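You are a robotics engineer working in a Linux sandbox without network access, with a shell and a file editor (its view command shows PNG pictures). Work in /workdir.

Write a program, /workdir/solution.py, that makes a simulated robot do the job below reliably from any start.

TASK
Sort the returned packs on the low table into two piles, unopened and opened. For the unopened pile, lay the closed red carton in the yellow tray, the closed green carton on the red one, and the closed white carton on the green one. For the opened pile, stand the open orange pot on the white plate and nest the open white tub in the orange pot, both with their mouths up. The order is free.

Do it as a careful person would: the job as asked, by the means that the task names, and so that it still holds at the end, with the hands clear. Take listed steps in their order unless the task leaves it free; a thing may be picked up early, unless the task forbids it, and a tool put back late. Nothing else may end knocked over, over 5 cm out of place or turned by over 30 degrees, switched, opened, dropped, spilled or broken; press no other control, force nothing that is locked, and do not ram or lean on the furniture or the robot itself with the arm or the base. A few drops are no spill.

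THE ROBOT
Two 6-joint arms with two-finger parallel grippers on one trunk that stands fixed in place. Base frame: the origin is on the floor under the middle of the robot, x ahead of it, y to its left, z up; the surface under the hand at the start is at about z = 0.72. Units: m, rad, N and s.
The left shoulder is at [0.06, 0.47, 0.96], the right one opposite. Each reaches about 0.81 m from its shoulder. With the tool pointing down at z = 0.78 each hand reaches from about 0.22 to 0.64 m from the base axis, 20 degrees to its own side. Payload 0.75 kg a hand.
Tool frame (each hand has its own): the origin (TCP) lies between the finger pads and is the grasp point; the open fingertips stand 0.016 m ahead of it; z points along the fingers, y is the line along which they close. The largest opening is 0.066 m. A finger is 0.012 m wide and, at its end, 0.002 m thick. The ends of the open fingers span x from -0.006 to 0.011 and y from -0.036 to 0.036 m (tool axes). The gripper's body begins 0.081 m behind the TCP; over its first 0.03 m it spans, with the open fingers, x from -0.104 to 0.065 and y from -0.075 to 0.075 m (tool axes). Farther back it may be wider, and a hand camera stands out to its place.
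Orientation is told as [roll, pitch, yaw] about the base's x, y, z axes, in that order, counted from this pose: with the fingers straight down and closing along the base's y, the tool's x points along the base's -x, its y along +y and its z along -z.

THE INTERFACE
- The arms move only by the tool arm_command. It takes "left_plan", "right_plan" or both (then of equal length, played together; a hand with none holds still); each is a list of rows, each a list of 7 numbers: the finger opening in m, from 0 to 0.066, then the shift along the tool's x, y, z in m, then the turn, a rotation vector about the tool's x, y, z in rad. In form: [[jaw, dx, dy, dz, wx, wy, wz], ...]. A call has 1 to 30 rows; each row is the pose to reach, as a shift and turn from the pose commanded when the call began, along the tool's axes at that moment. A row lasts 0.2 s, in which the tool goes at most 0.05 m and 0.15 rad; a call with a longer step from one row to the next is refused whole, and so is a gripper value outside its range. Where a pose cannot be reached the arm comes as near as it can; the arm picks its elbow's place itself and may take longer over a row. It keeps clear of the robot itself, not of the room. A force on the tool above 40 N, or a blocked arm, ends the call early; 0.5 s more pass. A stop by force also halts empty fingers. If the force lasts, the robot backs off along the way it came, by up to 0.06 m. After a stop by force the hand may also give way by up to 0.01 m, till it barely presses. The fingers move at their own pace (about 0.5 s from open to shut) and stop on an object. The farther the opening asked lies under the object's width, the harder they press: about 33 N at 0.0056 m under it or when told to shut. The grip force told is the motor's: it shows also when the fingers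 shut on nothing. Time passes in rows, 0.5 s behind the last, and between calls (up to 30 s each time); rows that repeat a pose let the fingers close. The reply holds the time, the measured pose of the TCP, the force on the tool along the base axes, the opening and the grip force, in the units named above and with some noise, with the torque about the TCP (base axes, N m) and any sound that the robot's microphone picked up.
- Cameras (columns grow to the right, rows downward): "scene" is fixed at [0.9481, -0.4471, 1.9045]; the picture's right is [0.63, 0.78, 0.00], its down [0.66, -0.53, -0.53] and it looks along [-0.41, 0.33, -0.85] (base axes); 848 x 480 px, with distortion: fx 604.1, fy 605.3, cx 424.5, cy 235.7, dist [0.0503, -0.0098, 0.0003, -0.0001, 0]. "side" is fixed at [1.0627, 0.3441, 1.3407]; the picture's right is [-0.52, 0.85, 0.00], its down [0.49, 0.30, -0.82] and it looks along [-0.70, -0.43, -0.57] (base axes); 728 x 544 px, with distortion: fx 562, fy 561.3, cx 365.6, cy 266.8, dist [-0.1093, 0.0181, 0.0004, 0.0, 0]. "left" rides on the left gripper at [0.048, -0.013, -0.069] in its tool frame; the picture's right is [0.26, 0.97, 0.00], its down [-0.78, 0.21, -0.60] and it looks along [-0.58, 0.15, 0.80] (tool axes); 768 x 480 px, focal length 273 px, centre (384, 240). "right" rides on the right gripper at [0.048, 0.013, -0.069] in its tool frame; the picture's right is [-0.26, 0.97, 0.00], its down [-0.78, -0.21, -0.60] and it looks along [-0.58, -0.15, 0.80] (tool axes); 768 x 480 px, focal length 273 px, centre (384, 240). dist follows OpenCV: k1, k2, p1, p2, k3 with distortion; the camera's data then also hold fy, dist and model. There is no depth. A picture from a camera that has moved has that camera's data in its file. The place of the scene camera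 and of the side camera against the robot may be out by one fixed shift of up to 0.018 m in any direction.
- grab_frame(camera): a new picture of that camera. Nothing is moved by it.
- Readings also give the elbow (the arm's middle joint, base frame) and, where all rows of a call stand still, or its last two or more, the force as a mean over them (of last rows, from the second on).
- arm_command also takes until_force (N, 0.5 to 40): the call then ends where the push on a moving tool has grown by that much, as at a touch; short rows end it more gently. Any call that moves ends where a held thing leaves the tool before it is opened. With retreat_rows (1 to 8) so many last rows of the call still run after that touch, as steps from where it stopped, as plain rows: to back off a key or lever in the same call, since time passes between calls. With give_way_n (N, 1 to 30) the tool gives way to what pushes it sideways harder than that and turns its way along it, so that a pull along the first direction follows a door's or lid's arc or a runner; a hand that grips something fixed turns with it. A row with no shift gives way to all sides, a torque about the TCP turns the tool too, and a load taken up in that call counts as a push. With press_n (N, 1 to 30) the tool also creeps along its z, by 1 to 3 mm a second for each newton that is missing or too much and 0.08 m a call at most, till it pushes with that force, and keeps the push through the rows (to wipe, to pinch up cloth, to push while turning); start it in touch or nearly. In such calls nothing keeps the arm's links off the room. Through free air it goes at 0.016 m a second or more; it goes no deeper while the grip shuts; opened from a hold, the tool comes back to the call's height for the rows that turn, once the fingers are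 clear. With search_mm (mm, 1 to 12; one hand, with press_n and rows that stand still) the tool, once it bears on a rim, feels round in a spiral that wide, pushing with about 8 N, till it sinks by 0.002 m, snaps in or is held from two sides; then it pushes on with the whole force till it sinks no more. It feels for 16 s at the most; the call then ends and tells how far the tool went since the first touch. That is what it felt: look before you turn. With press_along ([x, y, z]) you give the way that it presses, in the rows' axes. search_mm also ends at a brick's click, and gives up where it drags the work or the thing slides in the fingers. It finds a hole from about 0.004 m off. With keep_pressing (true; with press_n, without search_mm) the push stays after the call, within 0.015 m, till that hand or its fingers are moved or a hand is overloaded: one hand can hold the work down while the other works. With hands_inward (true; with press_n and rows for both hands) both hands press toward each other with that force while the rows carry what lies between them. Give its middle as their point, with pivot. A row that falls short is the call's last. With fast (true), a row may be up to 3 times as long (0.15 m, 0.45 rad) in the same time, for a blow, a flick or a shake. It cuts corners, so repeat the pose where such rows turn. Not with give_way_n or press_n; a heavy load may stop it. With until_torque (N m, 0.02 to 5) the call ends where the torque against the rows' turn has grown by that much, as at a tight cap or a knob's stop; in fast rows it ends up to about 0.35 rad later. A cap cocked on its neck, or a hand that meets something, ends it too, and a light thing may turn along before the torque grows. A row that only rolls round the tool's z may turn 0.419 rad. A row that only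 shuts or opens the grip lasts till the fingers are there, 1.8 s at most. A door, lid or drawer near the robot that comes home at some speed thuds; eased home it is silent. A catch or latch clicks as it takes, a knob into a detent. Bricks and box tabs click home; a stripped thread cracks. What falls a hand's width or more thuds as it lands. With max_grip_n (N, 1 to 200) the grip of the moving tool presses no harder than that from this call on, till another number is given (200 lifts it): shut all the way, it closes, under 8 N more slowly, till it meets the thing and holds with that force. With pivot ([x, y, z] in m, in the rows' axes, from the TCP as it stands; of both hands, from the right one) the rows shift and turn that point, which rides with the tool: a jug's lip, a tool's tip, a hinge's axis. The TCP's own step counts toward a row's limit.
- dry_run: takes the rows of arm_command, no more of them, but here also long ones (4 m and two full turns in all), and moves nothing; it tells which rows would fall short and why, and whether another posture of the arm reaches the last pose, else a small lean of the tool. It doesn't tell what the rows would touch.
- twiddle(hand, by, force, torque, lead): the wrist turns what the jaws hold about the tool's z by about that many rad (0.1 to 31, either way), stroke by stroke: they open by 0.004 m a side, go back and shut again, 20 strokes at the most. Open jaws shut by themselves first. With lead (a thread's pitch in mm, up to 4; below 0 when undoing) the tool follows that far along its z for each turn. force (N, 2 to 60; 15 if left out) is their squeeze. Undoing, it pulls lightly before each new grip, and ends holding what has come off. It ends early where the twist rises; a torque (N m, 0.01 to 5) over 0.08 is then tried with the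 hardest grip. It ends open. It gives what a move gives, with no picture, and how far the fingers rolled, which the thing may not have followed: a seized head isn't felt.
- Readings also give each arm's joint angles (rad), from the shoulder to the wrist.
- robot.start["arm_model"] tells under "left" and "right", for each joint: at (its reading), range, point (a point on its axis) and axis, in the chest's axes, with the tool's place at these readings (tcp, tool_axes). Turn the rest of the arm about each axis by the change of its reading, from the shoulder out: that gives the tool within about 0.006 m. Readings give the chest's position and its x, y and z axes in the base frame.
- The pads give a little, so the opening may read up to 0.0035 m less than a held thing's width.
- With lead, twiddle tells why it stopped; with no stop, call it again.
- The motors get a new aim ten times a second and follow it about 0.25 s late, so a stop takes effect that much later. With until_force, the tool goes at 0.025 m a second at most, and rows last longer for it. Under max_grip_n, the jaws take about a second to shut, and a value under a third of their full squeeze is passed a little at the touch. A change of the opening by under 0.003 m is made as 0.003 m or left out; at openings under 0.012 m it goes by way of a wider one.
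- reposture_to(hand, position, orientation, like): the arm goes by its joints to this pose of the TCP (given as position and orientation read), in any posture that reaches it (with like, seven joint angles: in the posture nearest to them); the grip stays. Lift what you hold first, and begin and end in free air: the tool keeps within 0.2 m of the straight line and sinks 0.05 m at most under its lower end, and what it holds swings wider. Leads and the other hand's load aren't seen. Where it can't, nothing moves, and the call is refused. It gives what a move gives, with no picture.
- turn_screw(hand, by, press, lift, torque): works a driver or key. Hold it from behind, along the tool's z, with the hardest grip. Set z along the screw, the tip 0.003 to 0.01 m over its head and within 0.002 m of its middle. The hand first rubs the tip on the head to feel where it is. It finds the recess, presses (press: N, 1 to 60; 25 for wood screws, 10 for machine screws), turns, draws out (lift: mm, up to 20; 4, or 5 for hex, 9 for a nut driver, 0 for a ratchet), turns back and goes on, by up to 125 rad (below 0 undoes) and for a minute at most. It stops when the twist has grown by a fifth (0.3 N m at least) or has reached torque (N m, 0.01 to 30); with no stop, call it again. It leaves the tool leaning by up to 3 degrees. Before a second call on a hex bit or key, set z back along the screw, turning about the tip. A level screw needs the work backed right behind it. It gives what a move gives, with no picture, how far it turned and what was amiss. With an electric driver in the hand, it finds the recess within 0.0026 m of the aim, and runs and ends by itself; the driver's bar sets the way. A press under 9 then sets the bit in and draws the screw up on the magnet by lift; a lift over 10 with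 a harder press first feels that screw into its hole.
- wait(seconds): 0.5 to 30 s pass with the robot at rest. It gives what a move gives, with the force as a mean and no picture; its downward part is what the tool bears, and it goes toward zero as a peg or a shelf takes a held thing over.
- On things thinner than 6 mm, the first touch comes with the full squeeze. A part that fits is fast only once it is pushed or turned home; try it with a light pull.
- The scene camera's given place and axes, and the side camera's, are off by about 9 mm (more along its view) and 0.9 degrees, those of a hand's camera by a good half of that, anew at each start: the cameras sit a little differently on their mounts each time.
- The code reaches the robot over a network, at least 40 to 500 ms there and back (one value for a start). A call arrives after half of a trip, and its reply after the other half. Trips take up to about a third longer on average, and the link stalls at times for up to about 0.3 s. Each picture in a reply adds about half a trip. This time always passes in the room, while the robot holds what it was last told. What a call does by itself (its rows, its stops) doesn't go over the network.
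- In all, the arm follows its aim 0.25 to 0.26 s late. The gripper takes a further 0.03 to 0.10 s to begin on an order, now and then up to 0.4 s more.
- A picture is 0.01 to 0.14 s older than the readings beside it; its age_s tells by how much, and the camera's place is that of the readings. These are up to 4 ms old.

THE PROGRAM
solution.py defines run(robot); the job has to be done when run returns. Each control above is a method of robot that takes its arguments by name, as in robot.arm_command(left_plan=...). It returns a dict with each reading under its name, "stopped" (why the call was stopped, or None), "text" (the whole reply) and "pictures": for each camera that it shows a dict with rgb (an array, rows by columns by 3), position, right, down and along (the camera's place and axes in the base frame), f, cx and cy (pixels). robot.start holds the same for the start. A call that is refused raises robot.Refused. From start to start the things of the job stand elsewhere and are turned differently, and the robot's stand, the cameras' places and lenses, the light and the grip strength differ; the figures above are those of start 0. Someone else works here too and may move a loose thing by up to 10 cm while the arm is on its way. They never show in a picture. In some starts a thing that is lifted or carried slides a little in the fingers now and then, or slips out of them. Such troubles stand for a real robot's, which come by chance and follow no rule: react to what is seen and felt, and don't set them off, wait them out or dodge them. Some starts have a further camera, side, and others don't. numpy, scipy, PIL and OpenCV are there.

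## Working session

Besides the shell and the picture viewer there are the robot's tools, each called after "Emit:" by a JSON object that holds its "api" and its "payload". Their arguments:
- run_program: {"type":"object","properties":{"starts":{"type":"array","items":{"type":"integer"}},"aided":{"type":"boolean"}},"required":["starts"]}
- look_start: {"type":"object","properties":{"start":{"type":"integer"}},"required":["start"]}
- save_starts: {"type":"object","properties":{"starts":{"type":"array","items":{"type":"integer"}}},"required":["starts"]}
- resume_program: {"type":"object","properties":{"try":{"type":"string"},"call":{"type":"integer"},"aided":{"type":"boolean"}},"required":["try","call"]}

Start 0 reads:
clock: 0.0
left_position: [0.2729, 0.0983, 1.0765]
left_orientation: [0.01, 0.005, -0.002]
left_ft_force: [0.3, 0.2, 1.2]
left_ft_torque: [0.03, -0.01, 0.0]
left_finger_gap: 0.066
left_finger_force: 0.1
left_joint angles: [1.051, 0.255, 0.0, 1.178, 0.0, 1.721, 1.049]
left_elbow: [0.126, 0.3541, 1.2353]
right_position: [0.3254, -0.1401, 0.9962]
right_orientation: [-0.009, 0.004, 0.0]
right_ft_force: [0.0, -0.3, -0.3]
right_ft_torque: [-0.03, 0.05, -0.01]
right_finger_gap: 0.066
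right_finger_force: 0.1
right_joint angles: [0.895, 0.237, 0.0, 1.473, -0.002, 1.44, 0.894]
right_elbow: [0.1401, -0.3701, 1.2381]
chest position: [0.0001, -0.0, 0.9601]
chest axes: [[1.0, 0.0, 0.0], [0.0, 1.0, 0.0], [0.0, 0.0, 1.0]]
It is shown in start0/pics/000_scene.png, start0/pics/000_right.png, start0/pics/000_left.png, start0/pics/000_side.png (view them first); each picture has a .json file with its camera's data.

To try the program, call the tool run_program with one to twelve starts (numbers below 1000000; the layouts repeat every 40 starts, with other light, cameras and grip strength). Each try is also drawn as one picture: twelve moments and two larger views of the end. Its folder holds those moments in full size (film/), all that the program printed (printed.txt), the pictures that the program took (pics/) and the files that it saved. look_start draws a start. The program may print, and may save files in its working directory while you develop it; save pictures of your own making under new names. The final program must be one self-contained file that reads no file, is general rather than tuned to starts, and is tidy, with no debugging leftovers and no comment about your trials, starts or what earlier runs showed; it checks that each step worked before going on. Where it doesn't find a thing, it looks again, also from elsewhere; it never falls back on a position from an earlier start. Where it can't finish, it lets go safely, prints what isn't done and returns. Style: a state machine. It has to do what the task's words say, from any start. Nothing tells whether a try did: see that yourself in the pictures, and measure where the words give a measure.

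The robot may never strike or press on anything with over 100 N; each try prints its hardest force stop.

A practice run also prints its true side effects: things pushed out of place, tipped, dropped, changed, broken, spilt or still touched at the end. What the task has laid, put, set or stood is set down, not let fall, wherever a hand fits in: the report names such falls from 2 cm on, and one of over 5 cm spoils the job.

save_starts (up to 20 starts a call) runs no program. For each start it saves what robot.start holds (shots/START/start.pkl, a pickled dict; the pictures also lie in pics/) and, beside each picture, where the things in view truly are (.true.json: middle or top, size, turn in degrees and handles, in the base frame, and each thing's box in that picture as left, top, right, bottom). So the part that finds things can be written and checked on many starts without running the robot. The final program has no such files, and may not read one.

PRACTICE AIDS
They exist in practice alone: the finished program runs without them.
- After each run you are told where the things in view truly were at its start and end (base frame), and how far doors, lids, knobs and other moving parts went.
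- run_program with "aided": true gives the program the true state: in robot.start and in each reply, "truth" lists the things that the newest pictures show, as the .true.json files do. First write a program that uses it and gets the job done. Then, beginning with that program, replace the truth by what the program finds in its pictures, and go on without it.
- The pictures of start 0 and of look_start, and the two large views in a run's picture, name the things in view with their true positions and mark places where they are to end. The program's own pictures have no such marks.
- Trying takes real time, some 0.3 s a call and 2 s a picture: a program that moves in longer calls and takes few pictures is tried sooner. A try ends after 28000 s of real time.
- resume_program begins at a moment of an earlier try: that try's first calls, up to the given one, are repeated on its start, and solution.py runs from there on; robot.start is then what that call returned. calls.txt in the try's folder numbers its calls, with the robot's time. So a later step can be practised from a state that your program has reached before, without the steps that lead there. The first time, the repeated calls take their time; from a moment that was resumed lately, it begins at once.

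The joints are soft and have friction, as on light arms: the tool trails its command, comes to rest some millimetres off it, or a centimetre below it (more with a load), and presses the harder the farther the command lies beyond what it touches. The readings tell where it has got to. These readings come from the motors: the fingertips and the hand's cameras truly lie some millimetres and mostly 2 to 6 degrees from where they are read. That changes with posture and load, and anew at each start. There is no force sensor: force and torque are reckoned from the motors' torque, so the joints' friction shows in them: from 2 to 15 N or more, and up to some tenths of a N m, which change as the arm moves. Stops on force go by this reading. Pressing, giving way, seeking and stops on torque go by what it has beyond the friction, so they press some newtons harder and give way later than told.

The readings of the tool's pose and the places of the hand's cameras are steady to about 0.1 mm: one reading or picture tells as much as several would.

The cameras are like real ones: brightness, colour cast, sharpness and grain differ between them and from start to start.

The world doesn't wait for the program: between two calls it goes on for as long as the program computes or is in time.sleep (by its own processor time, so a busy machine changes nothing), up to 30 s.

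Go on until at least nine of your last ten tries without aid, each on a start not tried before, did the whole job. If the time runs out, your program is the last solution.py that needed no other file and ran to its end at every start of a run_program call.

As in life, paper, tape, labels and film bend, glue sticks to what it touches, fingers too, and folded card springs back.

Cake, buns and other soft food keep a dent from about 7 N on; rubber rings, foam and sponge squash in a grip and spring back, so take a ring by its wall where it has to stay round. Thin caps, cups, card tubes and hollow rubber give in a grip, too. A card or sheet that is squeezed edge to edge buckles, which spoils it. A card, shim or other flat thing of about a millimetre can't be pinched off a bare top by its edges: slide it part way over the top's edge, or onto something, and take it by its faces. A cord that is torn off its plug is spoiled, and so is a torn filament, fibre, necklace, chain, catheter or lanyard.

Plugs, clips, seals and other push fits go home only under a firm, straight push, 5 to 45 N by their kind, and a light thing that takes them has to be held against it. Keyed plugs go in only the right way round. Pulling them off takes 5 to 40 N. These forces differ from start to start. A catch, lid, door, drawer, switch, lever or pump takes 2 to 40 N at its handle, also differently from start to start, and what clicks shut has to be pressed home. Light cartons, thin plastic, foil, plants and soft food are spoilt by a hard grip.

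```bash
cd /workdir; ls -laR . | head -50; cat start0/pics/*.json; nproc; free -g; python3 -c "import numpy, scipy, cv2, PIL, sys; print(sys.version, numpy.__version__, scipy.__version__, cv2.__version__, PIL.__version__)"; pip list 2>/dev/null
```

```text
.:
total 16
drwxr-xr-x  4 agent agent 4096 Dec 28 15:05 .
drwxr-xr-x 22 root  root  4096 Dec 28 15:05 ..
drwxr-xr-x  2 agent agent 4096 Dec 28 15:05 pics
drwxr-xr-x  3 agent agent 4096 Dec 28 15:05 start0

./pics:
total 8
drwxr-xr-x 2 agent agent 4096 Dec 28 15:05 .
drwxr-xr-x 4 agent agent 4096 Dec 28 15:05 ..

./start0:
total 12
drwxr-xr-x 3 agent agent 4096 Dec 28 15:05 .
drwxr-xr-x 4 agent agent 4096 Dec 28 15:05 ..
drwxr-xr-x 2 agent agent 4096 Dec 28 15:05 pics

./start0/pics:
total 2408
drwxr-xr-x 2 agent agent   4096 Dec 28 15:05 .
drwxr-xr-x 3 agent agent   4096 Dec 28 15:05 ..
-rw-r--r-- 1 agent agent    196 Jan  1  1970 000_left.json
-rw-r--r-- 1 agent agent 538693 Jan  1  1970 000_left.png
-rw-r--r-- 1 agent agent    197 Jan  1  1970 000_right.json
-rw-r--r-- 1 agent agent 583504 Jan  1  1970 000_right.png
-rw-r--r-- 1 agent agent    276 Jan  1  1970 000_scene.json
-rw-r--r-- 1 agent agent 678996 Jan  1  1970 000_scene.png
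-rw-r--r-- 1 agent agent    272 Jan  1  1970 000_side.json
-rw-r--r-- 1 agent agent 631164 Jan  1  1970 000_side.png
{"position": [0.2259, 0.085, 1.146], "right": [-0.2549, 0.9669, 0.0099], "down": [0.7787, 0.1992, 0.5949], "along": [0.5733, 0.1594, -0.8037], "f": 272.7, "cx": 384.0, "cy": 240.0, "age_s": 0.049}{"position": [0.2782, -0.1271, 1.0657], "right": [0.2555, 0.9668, -0.0098], "down": [0.7778, -0.1995, 0.596], "along": [0.5742, -0.16, -0.803], "f": 272.7, "cx": 384.0, "cy": 240.0, "age_s": 0.018}{"position": [0.9481, -0.4471, 1.9045], "right": [0.6301, 0.7765, 0.0], "down": [0.6581, -0.534, -0.5309], "along": [-0.4122, 0.3345, -0.8475], "f": 604.1, "cx": 424.5, "cy": 235.7, "fy": 605.3, "dist": [0.0503, -0.0098, 0.0003, -0.0001, 0], "model": "radial", "age_s": 0.074}{"position": [1.0627, 0.3441, 1.3407], "right": [-0.5208, 0.8537, 0.0], "down": [0.4861, 0.2966, -0.822], "along": [-0.7017, -0.4281, -0.5694], "f": 562.0, "cx": 365.6, "cy": 266.8, "fy": 561.3, "dist": [-0.1093, 0.0181, 0.0004, 0.0, 0], "model": "radial", "age_s": 0.096}2
               total        used        free      shared  buff/cache   available
Mem:               3           0           3           0           0           3
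Swap:              0           0           0
3.13.15 (main, Aug  5 2026, 12:25:43) [GCC 15.3.0] 2.3.5 1.16.1 4.12.0 12.3.0
```

View /workdir/start0/pics/000_scene.png

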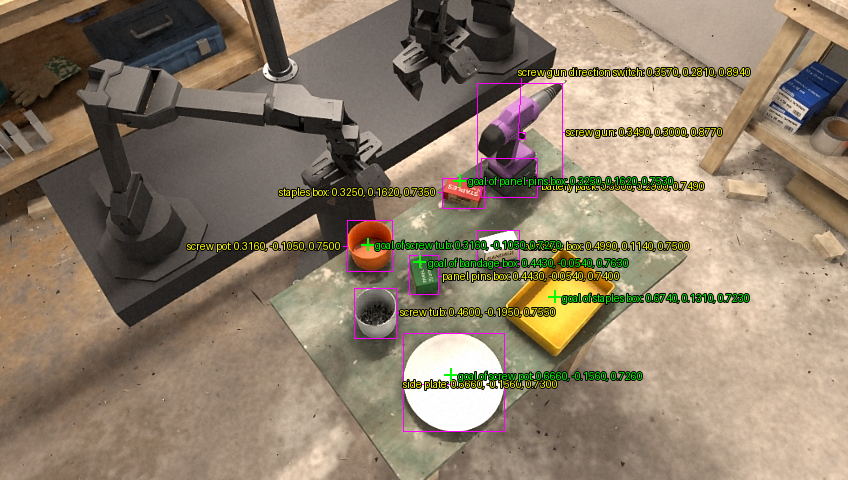

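View /workdir/start0/pics/000_right.png

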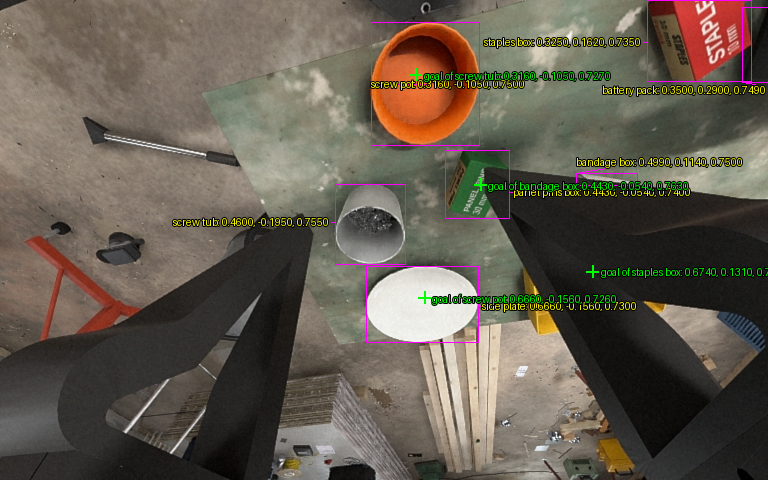

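View /workdir/start0/pics/000_left.png

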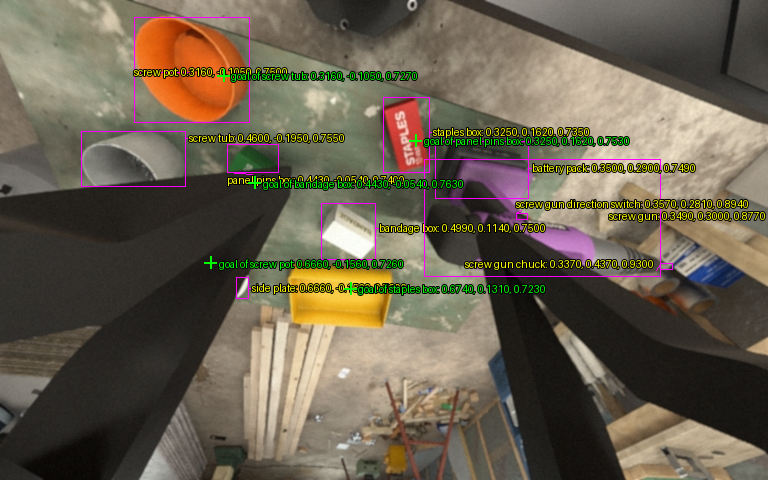

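View /workdir/start0/pics/000_side.png

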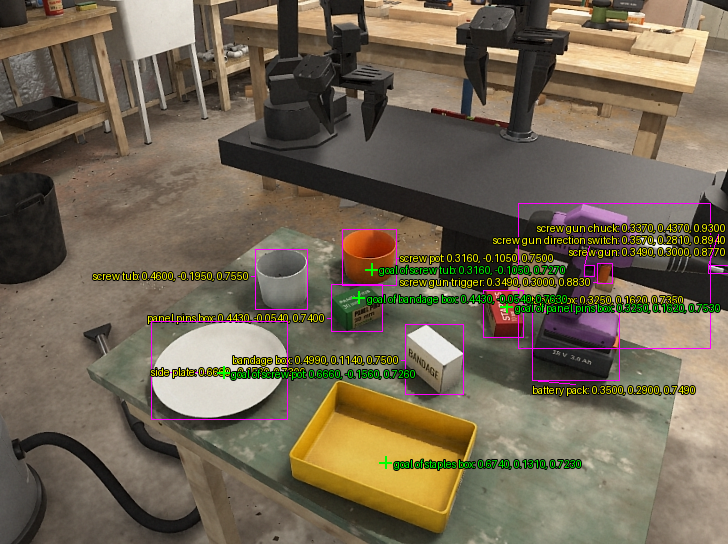

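Emit:
{"api": "save_starts", "payload": {"starts": [0,1,2,3,4,5,6,7,8,9,10,11,12,13,14,15,16,17,18,19]}}

```text
shots/0: start.pkl, pics/000_scene.true.json, pics/000_right.true.json, pics/000_left.true.json, pics/000_side.true.json
shots/1: start.pkl, pics/000_scene.true.json, pics/000_right.true.json, pics/000_left.true.json, pics/000_side.true.json
shots/2: start.pkl, pics/000_scene.true.json, pics/000_right.true.json, pics/000_left.true.json, pics/000_side.true.json
shots/3: start.pkl, pics/000_scene.true.json, pics/000_right.true.json, pics/000_left.true.json, pics/000_side.true.json
shots/4: start.pkl, pics/000_scene.true.json, pics/000_right.true.json, pics/000_left.true.json, pics/000_side.true.json
shots/5: start.pkl, pics/000_scene.true.json, pics/000_right.true.json, pics/000_left.true.json, pics/000_side.true.json
shots/6: start.pkl, pics/000_scene.true.json, pics/000_right.true.json, pics/000_left.true.json, pics/000_side.true.json
shots/7: start.pkl, pics/000_scene.true.json, pics/000_right.true.json, pics/000_left.true.json, pics/000_side.true.json
shots/8: start.pkl, pics/000_scene.true.json, pics/000_right.true.json, pics/000_left.true.json, pics/000_side.true.json
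shots/9: start.pkl, pics/000_scene.true.json, pics/000_right.true.json, pics/000_left.true.json, pics/000_side.true.json
shots/10: start.pkl, pics/000_scene.true.json, pics/000_right.true.json, pics/000_left.true.json, pics/000_side.true.json
shots/11: start.pkl, pics/000_scene.true.json, pics/000_right.true.json, pics/000_left.true.json, pics/000_side.true.json
shots/12: start.pkl, pics/000_scene.true.json, pics/000_right.true.json, pics/000_left.true.json, pics/000_side.true.json
shots/13: start.pkl, pics/000_scene.true.json, pics/000_right.true.json, pics/000_left.true.json, pics/000_side.true.json
shots/14: start.pkl, pics/000_scene.true.json, pics/000_right.true.json, pics/000_left.true.json, pics/000_side.true.json
shots/15: start.pkl, pics/000_scene.true.json, pics/000_right.true.json, pics/000_left.true.json, pics/000_side.true.json
shots/16: start.pkl, pics/000_scene.true.json, pics/000_right.true.json, pics/000_left.true.json, pics/000_side.true.json
shots/17: start.pkl, pics/000_scene.true.json, pics/000_right.true.json, pics/000_left.true.json, pics/000_side.true.json
shots/18: start.pkl, pics/000_scene.true.json, pics/000_right.true.json, pics/000_left.true.json, pics/000_side.true.json
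shots/19: start.pkl, pics/000_scene.true.json, pics/000_right.true.json, pics/000_left.true.json, pics/000_side.true.json
```

```bash
cd /workdir; ls shots shots/0 shots/0/pics; cat shots/0/pics/000_scene.true.json; echo; python3 -c "
import pickle
s=pickle.load(open('shots/0/start.pkl','rb'))
for k,v in s.items():
    if k=='pictures':
        for c,p in v.items():
            print(c,{a:(b if a!='rgb' else b.shape) for a,b in p.items()})
    else: print(k,':',v)
"
```

```text
shots:
0
1
10
11
12
13
14
15
16
17
18
19
2
3
4
5
6
7
8
9

shots/0:
pics
start.pkl

shots/0/pics:
000_left.json
000_left.png
000_left.true.json
000_right.json
000_right.png
000_right.true.json
000_scene.json
000_scene.png
000_scene.true.json
000_side.json
000_side.png
000_side.true.json
{"time_s": 0.0, "things": [{"name": "staples box", "centre": [0.325, 0.162, 0.735], "size": [0.09, 0.045, 0.03], "yaw": -148.0, "tilt": 0, "foot_top_z": [0.72, 0.75], "box": [442, 178, 484, 208]}, {"name": "tees tray", "top": [0.674, 0.131, 0.723], "size": [0.128, 0.188], "yaw": -172.0}, {"name": "panel pins box", "centre": [0.443, -0.054, 0.74], "size": [0.07, 0.05, 0.04], "yaw": 154.0, "tilt": 0, "foot_top_z": [0.72, 0.76], "box": [409, 255, 438, 294]}, {"name": "bandage box", "centre": [0.499, 0.114, 0.75], "size": [0.08, 0.04, 0.06], "yaw": -112.0, "tilt": 0, "foot_top_z": [0.72, 0.78], "box": [477, 230, 519, 267]}, {"name": "screw pot", "centre": [0.316, -0.105, 0.75], "size": [0.1, 0.098, 0.06], "yaw": 170.0, "tilt": 0, "foot_top_z": [0.72, 0.78], "box": [347, 220, 392, 271]}, {"name": "side plate", "top": [0.666, -0.156, 0.726], "size": [0.117, 0.117], "yaw": 14.0}, {"name": "screw tub", "centre": [0.46, -0.195, 0.755], "size": [0.088, 0.086, 0.07], "yaw": -34.0, "tilt": 0, "foot_top_z": [0.72, 0.79], "box":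 [354, 288, 396, 338]}, {"name": "screw pot", "top": [0.316, -0.105, 0.724], "size": [0.064, 0.064], "yaw": 170.0}, {"name": "screw gun", "centre": [0.349, 0.3, 0.877], "size": [0.25, 0.068, 0.198], "yaw": 95.0, "tilt": 180, "foot_top_z": [0.778, 0.976], "box": [477, 83, 562, 180]}, {"name": "screw gun direction switch", "centre": [0.357, 0.281, 0.894], "handles": [[0.378, 0.282, 0.894]], "moves": "slides", "axis": [-1.0, -0.09, 0.0], "now": 0.0, "shut_open": [0.0, 0.012], "box": [518, 132, 525, 139]}, {"name": "screw gun trigger", "centre": [0.349, 0.3, 0.883], "handles": [[0.348, 0.308, 0.882]], "moves": "slides", "axis": [0.09, -1.0, 0.0], "now": -0.0, "shut_open": [0.0, 0.006]}, {"name": "screw gun chuck", "centre": [0.337, 0.437, 0.93], "moves": "turns", "axis": [-0.09, 1.0, 0.0], "pivot": [0.35, 0.29, 0.93], "now": 0.0, "shut_open": [0.0, 360.0]}, {"name": "battery pack", "centre": [0.35, 0.29, 0.749], "size": [0.116, 0.076, 0.057], "yaw": 95.0, "tilt": 180, "foot_top_z": [0.72, 0.777], "box": [481, 158, 537, 197]}, {"name": "side plate", "centre": [0.666, -0.156, 0.73], "size": [0.2, 0.197, 0.02], "yaw": 14.0, "tilt": 0, "foot_top_z": [0.72, 0.74], "box": [403, 333, 504, 431]}]}
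stopped : None
text : clock: 0.0
left_position: [0.2729, 0.0983, 1.0765]
left_orientation: [0.01, 0.005, -0.002]
left_ft_force: [0.3, 0.2, 1.2]
left_ft_torque: [0.03, -0.01, 0.0]
left_finger_gap: 0.066
left_finger_force: 0.1
left_joint angles: [1.051, 0.255, 0.0, 1.178, 0.0, 1.721, 1.049]
left_elbow: [0.126, 0.3541, 1.2353]
right_position: [0.3254, -0.1401, 0.9962]
right_orientation: [-0.009, 0.004, 0.0]
right_ft_force: [0.0, -0.3, -0.3]
right_ft_torque: [-0.03, 0.05, -0.01]
right_finger_gap: 0.066
right_finger_force: 0.1
right_joint angles: [0.895, 0.237, 0.0, 1.473, -0.002, 1.44, 0.894]
right_elbow: [0.1401, -0.3701, 1.2381]
chest position: [0.0001, -0.0, 0.9601]
chest axes: [[1.0, 0.0, 0.0], [0.0, 1.0, 0.0], [0.0, 0.0, 1.0]]
clock : 0.0
left_position : [0.2729, 0.0983, 1.0765]
left_orientation : [0.01, 0.005, -0.002]
left_ft_force : [0.3, 0.2, 1.2]
left_ft_torque : [0.03, -0.01, 0.0]
left_finger_gap : 0.066
left_finger_force : 0.1
left_joint angles : [1.051, 0.255, 0.0, 1.178, 0.0, 1.721, 1.049]
left_elbow : [0.126, 0.3541, 1.2353]
right_position : [0.3254, -0.1401, 0.9962]
right_orientation : [-0.009, 0.004, 0.0]
right_ft_force : [0.0, -0.3, -0.3]
right_ft_torque : [-0.03, 0.05, -0.01]
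right_finger_gap : 0.066
right_finger_force : 0.1
right_joint angles : [0.895, 0.237, 0.0, 1.473, -0.002, 1.44, 0.894]
right_elbow : [0.1401, -0.3701, 1.2381]
chest position : [0.0001, -0.0, 0.9601]
chest axes : [[1.0, 0.0, 0.0], [0.0, 1.0, 0.0], [0.0, 0.0, 1.0]]
scene {'position': array([ 0.9481, -0.4471,  1.9045]), 'right': array([0.6301, 0.7765, 0.    ]), 'down': array([ 0.6581, -0.534 , -0.5309]), 'along': array([-0.4122,  0.3345, -0.8475]), 'f': 604.1, 'cx': 424.5, 'cy': 235.7, 'fy': 605.3, 'dist': array([ 0.0503, -0.0098,  0.0003, -0.0001,  0.    ]), 'model': 'radial', 'age_s': 0.074, 'rgb': (480, 848, 3)}
right {'position': array([ 0.2782, -0.1271,  1.0657]), 'right': array([ 0.2555,  0.9668, -0.0098]), 'down': array([ 0.7778, -0.1995,  0.596 ]), 'along': array([ 0.5742, -0.16  , -0.803 ]), 'f': 272.7, 'cx': 384.0, 'cy': 240.0, 'age_s': 0.018, 'rgb': (480, 768, 3)}
left {'position': array([0.2259, 0.085 , 1.146 ]), 'right': array([-0.2549,  0.9669,  0.0099]), 'down': array([0.7787, 0.1992, 0.5949]), 'along': array([ 0.5733,  0.1594, -0.8037]), 'f': 272.7, 'cx': 384.0, 'cy': 240.0, 'age_s': 0.049, 'rgb': (480, 768, 3)}
side {'position': array([1.0627, 0.3441, 1.3407]), 'right': array([-0.5208,  0.8537,  0.    ]), 'down': array([ 0.4861,  0.2966, -0.822 ]), 'along': array([-0.7017, -0.4281, -0.5694]), 'f': 562.0, 'cx': 365.6, 'cy': 266.8, 'fy': 561.3, 'dist': array([-0.1093,  0.0181,  0.0004,  0.    ,  0.    ]), 'model': 'radial', 'age_s': 0.096, 'rgb': (544, 728, 3)}
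arm_model : {'left': {'at': [1.05051, 0.25552, 0.0, 1.1774, 0.00035, 1.72037, 1.04859], 'range': [[-3.05433, 3.05433], [-1.81514, 1.22173], [0.0, 0.0], [0.03491, 3.10669], [-3.05433, 3.05433], [-1.8326, 2.19911], [-3.05433, 3.05433]], 'point': [[0.06, 0.47, -0.0481], [0.06, 0.47, 0.0], [0.06, 0.47, 0.0], [0.1263, 0.3542, 0.2752], [0.2248, 0.1823, 0.3027], [0.2741, 0.0964, 0.3164], [0.2734, 0.0975, 0.2117]], 'axis': [[0.0, 0.0, -1.0], [0.8676, 0.4972, 0.0], [0.0, 0.0, 0.0], [0.8676, 0.4972, 0.0], [-0.4925, 0.8594, -0.1374], [0.8677, 0.4971, -0.0004], [0.0062, -0.0101, 0.9999]], 'slides': [False, False, False, False, False, False, False], 'tcp': [0.2729, 0.0984, 0.1167], 'tool_axes': [[-1.0, 0.0011, 0.0054], [0.0011, 0.9999, 0.0101], [-0.0054, 0.0101, -0.9999]]}, 'right': {'at': [0.89448, 0.23684, 0.0, 1.47376, -0.00157, 1.44042, 0.89343], 'range': [[-3.05433, 3.05433], [-1.81514, 1.22173], [0.0, 0.0], [0.03491, 3.10669], [-3.05433, 3.05433], [-1.8326, 2.19911], [-3.05433, 3.05433]], 'point': [[0.06, -0.47, -0.048], [0.06, -0.47, 0.0], [0.06, -0.47, 0.0], [0.1403, -0.37, 0.2777], [0.2642, -0.2155, 0.2498], [0.3262, -0.1383, 0.2358], [0.3257, -0.1392, 0.1311]], 'axis': [[0.0, 0.0, 1.0], [-0.7799, 0.6259, 0.0], [0.0, 0.0, 0.0], [-0.7799, 0.6259, 0.0], [0.6198, 0.7723, -0.1394], [-0.7801, 0.6257, -0.0016], [-0.0047, -0.0084, -1.0]], 'slides': [False, False, False, False, False, False, False], 'tcp': [0.3254, -0.14, 0.0361], 'tool_axes': [[-1.0, -0.0004, 0.0039], [-0.0005, 1.0, -0.0084], [-0.0039, -0.0084, -1.0]]}}
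```

Emit:
{"api": "save_starts", "payload": {"starts": [20,21,22,23,24,25,26,27,28,29,30,31,32,33,34,35,36,37,38,39]}}

```text
shots/20: start.pkl, pics/000_scene.true.json, pics/000_right.true.json, pics/000_left.true.json, pics/000_side.true.json
shots/21: start.pkl, pics/000_scene.true.json, pics/000_right.true.json, pics/000_left.true.json, pics/000_side.true.json
shots/22: start.pkl, pics/000_scene.true.json, pics/000_right.true.json, pics/000_left.true.json, pics/000_side.true.json
shots/23: start.pkl, pics/000_scene.true.json, pics/000_right.true.json, pics/000_left.true.json, pics/000_side.true.json
shots/24: start.pkl, pics/000_scene.true.json, pics/000_right.true.json, pics/000_left.true.json, pics/000_side.true.json
shots/25: start.pkl, pics/000_scene.true.json, pics/000_right.true.json, pics/000_left.true.json, pics/000_side.true.json
shots/26: start.pkl, pics/000_scene.true.json, pics/000_right.true.json, pics/000_left.true.json, pics/000_side.true.json
shots/27: start.pkl, pics/000_scene.true.json, pics/000_right.true.json, pics/000_left.true.json, pics/000_side.true.json
shots/28: start.pkl, pics/000_scene.true.json, pics/000_right.true.json, pics/000_left.true.json, pics/000_side.true.json
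shots/29: start.pkl, pics/000_scene.true.json, pics/000_right.true.json, pics/000_left.true.json, pics/000_side.true.json
shots/30: start.pkl, pics/000_scene.true.json, pics/000_right.true.json, pics/000_left.true.json, pics/000_side.true.json
shots/31: start.pkl, pics/000_scene.true.json, pics/000_right.true.json, pics/000_left.true.json, pics/000_side.true.json
shots/32: start.pkl, pics/000_scene.true.json, pics/000_right.true.json, pics/000_left.true.json, pics/000_side.true.json
shots/33: start.pkl, pics/000_scene.true.json, pics/000_right.true.json, pics/000_left.true.json, pics/000_side.true.json
shots/34: start.pkl, pics/000_scene.true.json, pics/000_right.true.json, pics/000_left.true.json, pics/000_side.true.json
shots/35: start.pkl, pics/000_scene.true.json, pics/000_right.true.json, pics/000_left.true.json, pics/000_side.true.json
shots/36: start.pkl, pics/000_scene.true.json, pics/000_right.true.json, pics/000_left.true.json, pics/000_side.true.json
shots/37: start.pkl, pics/000_scene.true.json, pics/000_right.true.json, pics/000_left.true.json, pics/000_side.true.json
shots/38: start.pkl, pics/000_scene.true.json, pics/000_right.true.json, pics/000_left.true.json, pics/000_side.true.json
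shots/39: start.pkl, pics/000_scene.true.json, pics/000_right.true.json, pics/000_left.true.json, pics/000_side.true.json
```

```bash
cd /workdir; mkdir -p dev; cat > dev/summ.py <<'E'
import json,pickle,glob,os,sys
import numpy as np
for s in sorted(int(x) for x in os.listdir('shots')):
    st=pickle.load(open(f'shots/{s}/start.pkl','rb'))
    th={}
    for f in glob.glob(f'shots/{s}/pics/*.true.json'):
        for t in json.load(open(f))['things']:
            th[(t['name'],'top' in t)]=t
    print('==',s,list(st['pictures']),'L',st['left_position'],'R',st['right_position'],st['chest position'],'scene',st['pictures']['scene']['position'], st['pictures']['scene']['rgb'].shape, st['pictures']['scene']['f'])
    for k,t in sorted(th.items()):
        if 'size' in t: print('   ',k[0],'TOP' if k[1] else '',t.get('centre',t.get('top')),t['size'],t['yaw'],t.get('tilt'),t.get('foot_top_z'))
E
python3 dev/summ.py | head -150
```

```text
== 0 ['scene', 'right', 'left', 'side'] L [0.2729, 0.0983, 1.0765] R [0.3254, -0.1401, 0.9962] [0.0001, -0.0, 0.9601] scene [ 0.9481 -0.4471  1.9045] (480, 848, 3) 604.1
    bandage box  [0.499, 0.114, 0.75] [0.08, 0.04, 0.06] -112.0 0 [0.72, 0.78]
    battery pack  [0.35, 0.29, 0.749] [0.116, 0.076, 0.057] 95.0 180 [0.72, 0.777]
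    panel pins box  [0.443, -0.054, 0.74] [0.07, 0.05, 0.04] 154.0 0 [0.72, 0.76]
    screw gun  [0.349, 0.3, 0.877] [0.25, 0.068, 0.198] 95.0 180 [0.778, 0.976]
    screw pot  [0.316, -0.105, 0.75] [0.1, 0.098, 0.06] 170.0 0 [0.72, 0.78]
    screw pot TOP [0.316, -0.105, 0.724] [0.064, 0.064] 170.0 None None
    screw tub  [0.46, -0.195, 0.755] [0.088, 0.086, 0.07] -34.0 0 [0.72, 0.79]
    side plate  [0.666, -0.156, 0.73] [0.2, 0.197, 0.02] 14.0 0 [0.72, 0.74]
    side plate TOP [0.666, -0.156, 0.726] [0.117, 0.117] 14.0 None None
    staples box  [0.325, 0.162, 0.735] [0.09, 0.045, 0.03] -148.0 0 [0.72, 0.75]
    tees tray TOP [0.674, 0.131, 0.723] [0.128, 0.188] -172.0 None None
== 1 ['scene', 'right', 'left', 'side'] L [0.341, 0.0968, 1.0344] R [0.4133, -0.2086, 0.9936] [0.0, -0.0, 0.96] scene [0.81   0.4433 1.4602] (480, 848, 3) 549.7
    bandage box  [0.44, 0.158, 0.75] [0.08, 0.04, 0.06] -14.0 0 [0.72, 0.78]
    battery pack  [0.3, 0.34, 0.749] [0.116, 0.076, 0.057] 95.0 180 [0.72, 0.777]
    panel pins box  [0.309, 0.016, 0.74] [0.07, 0.05, 0.04] 79.0 0 [0.72, 0.76]
    screw gun  [0.299, 0.35, 0.877] [0.25, 0.068, 0.198] 95.0 180 [0.778, 0.976]
    screw pot  [0.351, -0.107, 0.75] [0.1, 0.098, 0.06] -98.0 0 [0.72, 0.78]
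    screw pot TOP [0.351, -0.107, 0.724] [0.064, 0.064] -98.0 None None
    screw tub  [0.321, -0.247, 0.755] [0.088, 0.086, 0.07] -41.0 0 [0.72, 0.79]
    side plate  [0.578, -0.128, 0.73] [0.2, 0.197, 0.02] 80.0 0 [0.72, 0.74]
    side plate TOP [0.578, -0.128, 0.726] [0.117, 0.117] 80.0 None None
    staples box  [0.304, 0.165, 0.735] [0.09, 0.045, 0.03] 122.0 0 [0.72, 0.75]
    tees tray  [0.633, 0.111, 0.742] [0.14, 0.2, 0.045] -64.0 0 [0.72, 0.765]
    tees tray TOP [0.633, 0.111, 0.723] [0.128, 0.188] -64.0 None None
== 2 ['scene', 'right', 'left', 'side'] L [0.3214, 0.1488, 1.0052] R [0.3323, -0.1222, 1.045] [-0.0002, 0.0003, 0.96] scene [0.9239 0.3591 1.2902] (480, 848, 3) 627.8
    bandage box  [0.5, 0.006, 0.75] [0.08, 0.04, 0.06] -72.0 0 [0.72, 0.78]
    panel pins box  [0.615, 0.058, 0.74] [0.07, 0.05, 0.04] -46.0 0 [0.72, 0.76]
    screw gun  [0.601, -0.35, 0.877] [0.25, 0.068, 0.198] -85.0 180 [0.778, 0.976]
    screw pot  [0.498, 0.121, 0.75] [0.1, 0.098, 0.06] -177.0 0 [0.72, 0.78]
    screw pot TOP [0.498, 0.121, 0.724] [0.064, 0.064] -177.0 None None
    screw tub  [0.53, 0.24, 0.755] [0.088, 0.086, 0.07] -11.0 0 [0.72, 0.79]
    side plate  [0.279, 0.18, 0.73] [0.2, 0.197, 0.02] -168.0 0 [0.72, 0.74]
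    side plate TOP [0.279, 0.18, 0.726] [0.117, 0.117] -168.0 None None
    staples box  [0.498, -0.189, 0.735] [0.09, 0.045, 0.03] -13.0 0 [0.72, 0.75]
    tees tray  [0.35, -0.195, 0.742] [0.14, 0.2, 0.045] -4.0 0 [0.72, 0.765]
    tees tray TOP [0.35, -0.195, 0.723] [0.128, 0.188] -4.0 None None
== 3 ['scene', 'right', 'left', 'side'] L [0.3287, 0.1329, 1.0033] R [0.3098, -0.1708, 1.0727] [0.0001, -0.0001, 0.9599] scene [ 1.0517 -0.3626  1.4226] (480, 848, 3) 454.3
    bandage box  [0.508, 0.203, 0.75] [0.08, 0.04, 0.06] 106.0 0 [0.72, 0.78]
    battery pack  [0.35, 0.34, 0.749] [0.116, 0.076, 0.057] 95.0 180 [0.72, 0.777]
    panel pins box  [0.337, 0.025, 0.74] [0.07, 0.05, 0.04] 83.0 0 [0.72, 0.76]
    screw gun  [0.349, 0.35, 0.877] [0.25, 0.068, 0.198] 95.0 180 [0.778, 0.976]
    screw pot  [0.418, -0.107, 0.75] [0.1, 0.098, 0.06] 24.0 0 [0.72, 0.78]
    screw pot TOP [0.418, -0.107, 0.724] [0.064, 0.064] 24.0 None None
    screw tub  [0.353, -0.247, 0.755] [0.088, 0.086, 0.07] -45.0 0 [0.72, 0.79]
    side plate TOP [0.676, -0.198, 0.726] [0.117, 0.117] -113.0 None None
    staples box  [0.299, 0.164, 0.735] [0.09, 0.045, 0.03] -108.0 0 [0.72, 0.75]
    tees tray  [0.674, 0.111, 0.742] [0.14, 0.2, 0.045] -163.0 0 [0.72, 0.765]
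    tees tray TOP [0.674, 0.111, 0.723] [0.128, 0.188] -163.0 None None
== 4 ['scene', 'right', 'left', 'side'] L [0.333, 0.1207, 1.0525] R [0.3136, -0.1646, 1.0511] [-0.0002, 0.0, 0.9602] scene [ 0.7923 -0.8828  1.6468] (480, 848, 3) 643.8
    bandage box  [0.418, 0.165, 0.75] [0.08, 0.04, 0.06] -85.0 0 [0.72, 0.78]
    battery pack  [0.35, 0.34, 0.749] [0.116, 0.076, 0.057] 95.0 180 [0.72, 0.777]
    panel pins box  [0.364, 0.001, 0.74] [0.07, 0.05, 0.04] -35.0 0 [0.72, 0.76]
    screw gun  [0.349, 0.35, 0.877] [0.25, 0.068, 0.198] 95.0 180 [0.778, 0.976]
    screw pot  [0.445, -0.154, 0.75] [0.1, 0.098, 0.06] -1.0 0 [0.72, 0.78]
    screw pot TOP [0.445, -0.154, 0.724] [0.064, 0.064] -1.0 None None
    screw tub  [0.319, -0.105, 0.755] [0.088, 0.086, 0.07] -173.0 0 [0.72, 0.79]
    side plate TOP [0.66, -0.164, 0.726] [0.117, 0.117] 101.0 None None
    staples box  [0.327, 0.17, 0.735] [0.09, 0.045, 0.03] 45.0 0 [0.72, 0.75]
    tees tray TOP [0.671, 0.104, 0.723] [0.128, 0.188] 12.0 None None
== 5 ['scene', 'right', 'left', 'side'] L [0.3459, 0.0733, 0.9649] R [0.3176, -0.157, 1.0336] [-0.0001, -0.0001, 0.96] scene [1.0193 0.4569 1.8273] (480, 848, 3) 643.8
    bandage box  [0.456, 0.005, 0.75] [0.08, 0.04, 0.06] -57.0 0 [0.72, 0.78]
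    battery pack  [0.35, 0.29, 0.749] [0.116, 0.076, 0.057] 95.0 180 [0.72, 0.777]
    panel pins box  [0.311, -0.01, 0.74] [0.07, 0.05, 0.04] -37.0 0 [0.72, 0.76]
    screw gun  [0.349, 0.3, 0.877] [0.25, 0.068, 0.198] 95.0 180 [0.778, 0.976]
    screw pot  [0.312, -0.132, 0.75] [0.1, 0.098, 0.06] 86.0 0 [0.72, 0.78]
    screw pot TOP [0.312, -0.132, 0.724] [0.064, 0.064] 86.0 None None
    screw tub  [0.437, -0.21, 0.755] [0.088, 0.086, 0.07] 59.0 0 [0.72, 0.79]
    side plate TOP [0.644, -0.255, 0.726] [0.117, 0.117] -10.0 None None
    staples box  [0.339, 0.143, 0.735] [0.09, 0.045, 0.03] -48.0 0 [0.72, 0.75]
    tees tray  [0.603, 0.02, 0.742] [0.14, 0.2, 0.045] 4.0 0 [0.72, 0.765]
    tees tray TOP [0.603, 0.02, 0.723] [0.128, 0.188] 4.0 None None
== 6 ['scene', 'right', 'left', 'side'] L [0.349, 0.0532, 0.9647] R [0.2941, -0.1968, 1.0957] [-0.0001, 0.0, 0.9598] scene [-0.201  -0.4749  1.3137] (480, 848, 3) 643.8
    bandage box  [0.435, 0.035, 0.75] [0.08, 0.04, 0.06] -88.0 0 [0.72, 0.78]
    battery pack  [0.3, 0.29, 0.749] [0.116, 0.076, 0.057] 95.0 180 [0.72, 0.777]
    panel pins box  [0.341, -0.003, 0.74] [0.07, 0.05, 0.04] 147.0 0 [0.72, 0.76]
    screw gun  [0.299, 0.3, 0.877] [0.25, 0.068, 0.198] 95.0 180 [0.778, 0.976]
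    screw pot  [0.362, -0.134, 0.75] [0.1, 0.098, 0.06] 85.0 0 [0.72, 0.78]
    screw pot TOP [0.362, -0.134, 0.724] [0.064, 0.064] 85.0 None None
    screw tub  [0.298, -0.272, 0.755] [0.088, 0.086, 0.07] 153.0 0 [0.72, 0.79]
    side plate  [0.561, -0.216, 0.73] [0.2, 0.197, 0.02] -3.0 0 [0.72, 0.74]
    side plate TOP [0.561, -0.216, 0.726] [0.117, 0.117] -3.0 None None
    staples box  [0.346, 0.102, 0.735] [0.09, 0.045, 0.03] -27.0 0 [0.72, 0.75]
    tees tray  [0.563, 0.064, 0.742] [0.14, 0.2, 0.045] 175.0 0 [0.72, 0.765]
    tees tray TOP [0.563, 0.064, 0.723] [0.128, 0.188] 175.0 None None
== 7 ['scene', 'right', 'left', 'side'] L [0.3678, 0.2, 1.0357] R [0.3406, -0.0962, 1.0148] [0.0001, 0.0, 0.9602] scene [0.9416 0.0058 1.5707] (480, 848, 3) 416.6
    bandage box  [0.496, 0.236, 0.75] [0.08, 0.04, 0.06] -62.0 0 [0.72, 0.78]
    battery pack  [0.35, 0.39, 0.749] [0.116, 0.076, 0.057] 95.0 180 [0.72, 0.777]
    panel pins box  [0.431, 0.046, 0.74] [0.07, 0.05, 0.04] -102.0 0 [0.72, 0.76]
    screw gun  [0.349, 0.4, 0.877] [0.25, 0.068, 0.198] 95.0 180 [0.778, 0.976]
    screw pot  [0.328, -0.018, 0.75] [0.1, 0.098, 0.06] 4.0 0 [0.72, 0.78]
    screw pot TOP [0.328, -0.018, 0.724] [0.064, 0.064] 4.0 None None
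    screw tub  [0.411, -0.198, 0.755] [0.088, 0.086, 0.07] 57.0 0 [0.72, 0.79]
    side plate  [0.618, -0.129, 0.73] [0.2, 0.197, 0.02] 80.0 0 [0.72, 0.74]
    side plate TOP [0.618, -0.129, 0.726] [0.117, 0.117] 80.0 None None
    staples box  [0.376, 0.165, 0.735] [0.09, 0.045, 0.03] -104.0 0 [0.72, 0.75]
    tees tray  [0.68, 0.122, 0.742] [0.14, 0.2, 0.045] -121.0 0 [0.72, 0.765]
    tees tray TOP [0.68, 0.122, 0.723] [0.128, 0.188] -121.0 None None
== 8 ['scene', 'right', 'left', 'side'] L [0.3206, 0.1518, 1.0525] R [0.3313, -0.126, 1.0223] [0.0002, -0.0, 0.9599] scene [ 1.0013 -0.2323  1.4744] (480, 848, 3) 475.6
    bandage box  [0.434, 0.091, 0.75] [0.08, 0.04, 0.06] -84.0 0 [0.72, 0.78]
    battery pack  [0.35, 0.34, 0.749] [0.116, 0.076, 0.057] 95.0 180 [0.72, 0.777]
    panel pins box  [0.329, 0.009, 0.74] [0.07, 0.05, 0.04] -7.0 0 [0.72, 0.76]
    screw gun  [0.349, 0.35, 0.877] [0.25, 0.068, 0.198] 95.0 180 [0.778, 0.976]
    screw pot  [0.357, -0.094, 0.75] [0.1, 0.098, 0.06] -92.0 0 [0.72, 0.78]
    screw pot TOP [0.357, -0.094, 0.724] [0.064, 0.064] -92.0 None None
    screw tub  [0.345, -0.234, 0.755] [0.088, 0.086, 0.07] -152.0 0 [0.72, 0.79]
    side plate  [0.628, -0.134, 0.73] [0.2, 0.197, 0.02] 60.0 0 [0.72, 0.74]
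    side plate TOP [0.628, -0.134, 0.726] [0.117, 0.117] 60.0 None None
    staples box  [0.324, 0.128, 0.735] [0.09, 0.045, 0.03] 96.0 0 [0.72, 0.75]
    tees tray TOP [0.668, 0.19, 0.723] [0.128, 0.188] -118.0 None None
== 9 ['scene', 'right', 'left', 'side'] L [0.368, 0.1986, 0.9927] R [0.271, -0.1032, 1.0804] [0.0001, 0.0001, 0.9599] scene [ 0.4261 -0.7356  1.3125] (480, 848, 3) 622.6
    bandage box  [0.408, 0.158, 0.75] [0.08, 0.04, 0.06] -169.0 0 [0.72, 0.78]
    battery pack  [0.35, 0.39, 0.749] [0.116, 0.076, 0.057] 95.0 180 [0.72, 0.777]
    panel pins box  [0.409, 0.077, 0.74] [0.07, 0.05, 0.04] -142.0 0 [0.72, 0.76]
    screw gun  [0.349, 0.4, 0.877] [0.25, 0.068, 0.198] 95.0 180 [0.778, 0.976]
    screw pot  [0.317, -0.057, 0.75] [0.1, 0.098, 0.06] 114.0 0 [0.72, 0.78]
    screw pot TOP [0.317, -0.057, 0.724] [0.064, 0.064] 114.0 None None
    screw tub  [0.307, -0.21, 0.755] [0.088, 0.086, 0.07] 92.0 0 [0.72, 0.79]
    side plate TOP [0.611, -0.14, 0.726] [0.117, 0.117] -153.0 None None
    staples box  [0.347, 0.237, 0.735] [0.09, 0.045, 0.03] 166.0 0 [0.72, 0.75]
    tees tray  [0.612, 0.102, 0.742] [0.14, 0.2, 0.045] 91.0 0 [0.72, 0.765]
    tees tray TOP [0.612, 0.102, 0.723] [0.128, 0.188] 91.0 None None
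== 10 ['scene', 'right', 'left', 'side'] L [0.3518, 0.0402, 1.0055] R [0.357, -0.3824, 1.0387] [0.0001, 0.0001, 0.9601] scene [0.7688 0.3522 1.4666] (480, 848, 3) 631.5
    bandage box  [0.545, 0.041, 0.75] [0.08, 0.04, 0.06] -176.0 0 [0.72, 0.78]
    battery pack  [0.35, 0.19, 0.749] [0.116, 0.076, 0.057] 95.0 180 [0.72, 0.777]
    panel pins box  [0.427, -0.106, 0.74] [0.07, 0.05, 0.04] -9.0 0 [0.72, 0.76]
    screw gun  [0.349, 0.2, 0.877] [0.25, 0.068, 0.198] 95.0 180 [0.778, 0.976]
    screw pot  [0.396, -0.229, 0.75] [0.1, 0.098, 0.06] 90.0 0 [0.72, 0.78]
    screw pot TOP [0.396, -0.229, 0.724] [0.064, 0.064] 90.0 None None
    screw tub  [0.338, -0.349, 0.755] [0.088, 0.086, 0.07] -177.0 0 [0.72, 0.79]
    side plate  [0.577, -0.343, 0.73] [0.2, 0.197, 0.02] 176.0 0 [0.72, 0.74]
    side plate TOP [0.577, -0.343, 0.726] [0.117, 0.117] 176.0 None None
    staples box  [0.321, -0.05, 0.735] [0.09, 0.045, 0.03] -117.0 0 [0.72, 0.75]
    tees tray TOP [0.673, -0.114, 0.723] [0.128, 0.188] -82.0 None None
== 11 ['scene', 'right', 'left', 'side'] L [0.4272, 0.2803, 0.9886] R [0.2789, -0.0776, 1.0773] [0.0, 0.0, 0.96] scene [ 0.9797 -0.0638  1.5345] (480, 848, 3) 493.7
    bandage box  [0.535, 0.242, 0.75] [0.08, 0.04, 0.06] 149.0 0 [0.72, 0.78]
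    battery pack  [0.35, 0.39, 0.749] [0.116, 0.076, 0.057] 95.0 180 [0.72, 0.777]
    panel pins box  [0.345, 0.042, 0.74] [0.07, 0.05, 0.04] 79.0 0 [0.72, 0.76]
    screw gun  [0.349, 0.4, 0.877] [0.25, 0.068, 0.198] 95.0 180 [0.778, 0.976]
    screw pot  [0.465, -0.068, 0.75] [0.1, 0.098, 0.06] -93.0 0 [0.72, 0.78]
    screw pot TOP [0.465, -0.068, 0.724] [0.064, 0.064] -93.0 None None
    screw tub  [0.319, -0.093, 0.755] [0.088, 0.086, 0.07] -81.0 0 [0.72, 0.79]
    side plate TOP [0.647, -0.126, 0.726] [0.117, 0.117] 173.0 None None
    staples box  [0.404, 0.238, 0.735] [0.09, 0.045, 0.03] 156.0 0 [0.72, 0.75]
    tees tray  [0.647, 0.094, 0.742] [0.14, 0.2, 0.045] -83.0 0 [0.72, 0.765]
    tees tray TOP [0.647, 0.094, 0.723] [0.128, 0.188] -83.0 None None
== 12 ['scene', 'right', 'left', 'side'] L [0.3663, 0.2023, 1.0204] R [0.2639, -0.1189, 1.0745] [-0.0001, 0.0001, 0.9601] scene [ 0.3464 -0.605   1.4569] (480, 848, 3) 603.5
    bandage box  [0.472, 0.061, 0.75] [0.08, 0.04, 0.06] 80.0 0 [0.72, 0.78]
    battery pack  [0.35, 0.39, 0.749] [0.116, 0.076, 0.057] 95.0 180 [0.72, 0.777]
    panel pins box  [0.395, 0.074, 0.74] [0.07, 0.05, 0.04] 109.0 0 [0.72, 0.76]Traceback (most recent call last):
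  File "/workdir/dev/summ.py", line 11, in <module>
    if 'size' in t: print('   ',k[0],'TOP' if k[1] else '',t.get('centre',t.get('top')),t['size'],t['yaw'],t.get('tilt'),t.get('foot_top_z'))
                    ~~~~~^^^^^^^^^^^^^^^^^^^^^^^^^^^^^^^^^^^^^^^^^^^^^^^^^^^^^^^^^^^^^^^^^^^^^^^^^^^^^^^^^^^^^^^^^^^^^^^^^^^^^^^^^^^^^^^^^^^^
BrokenPipeError: [Errno 32] Broken pipe
```

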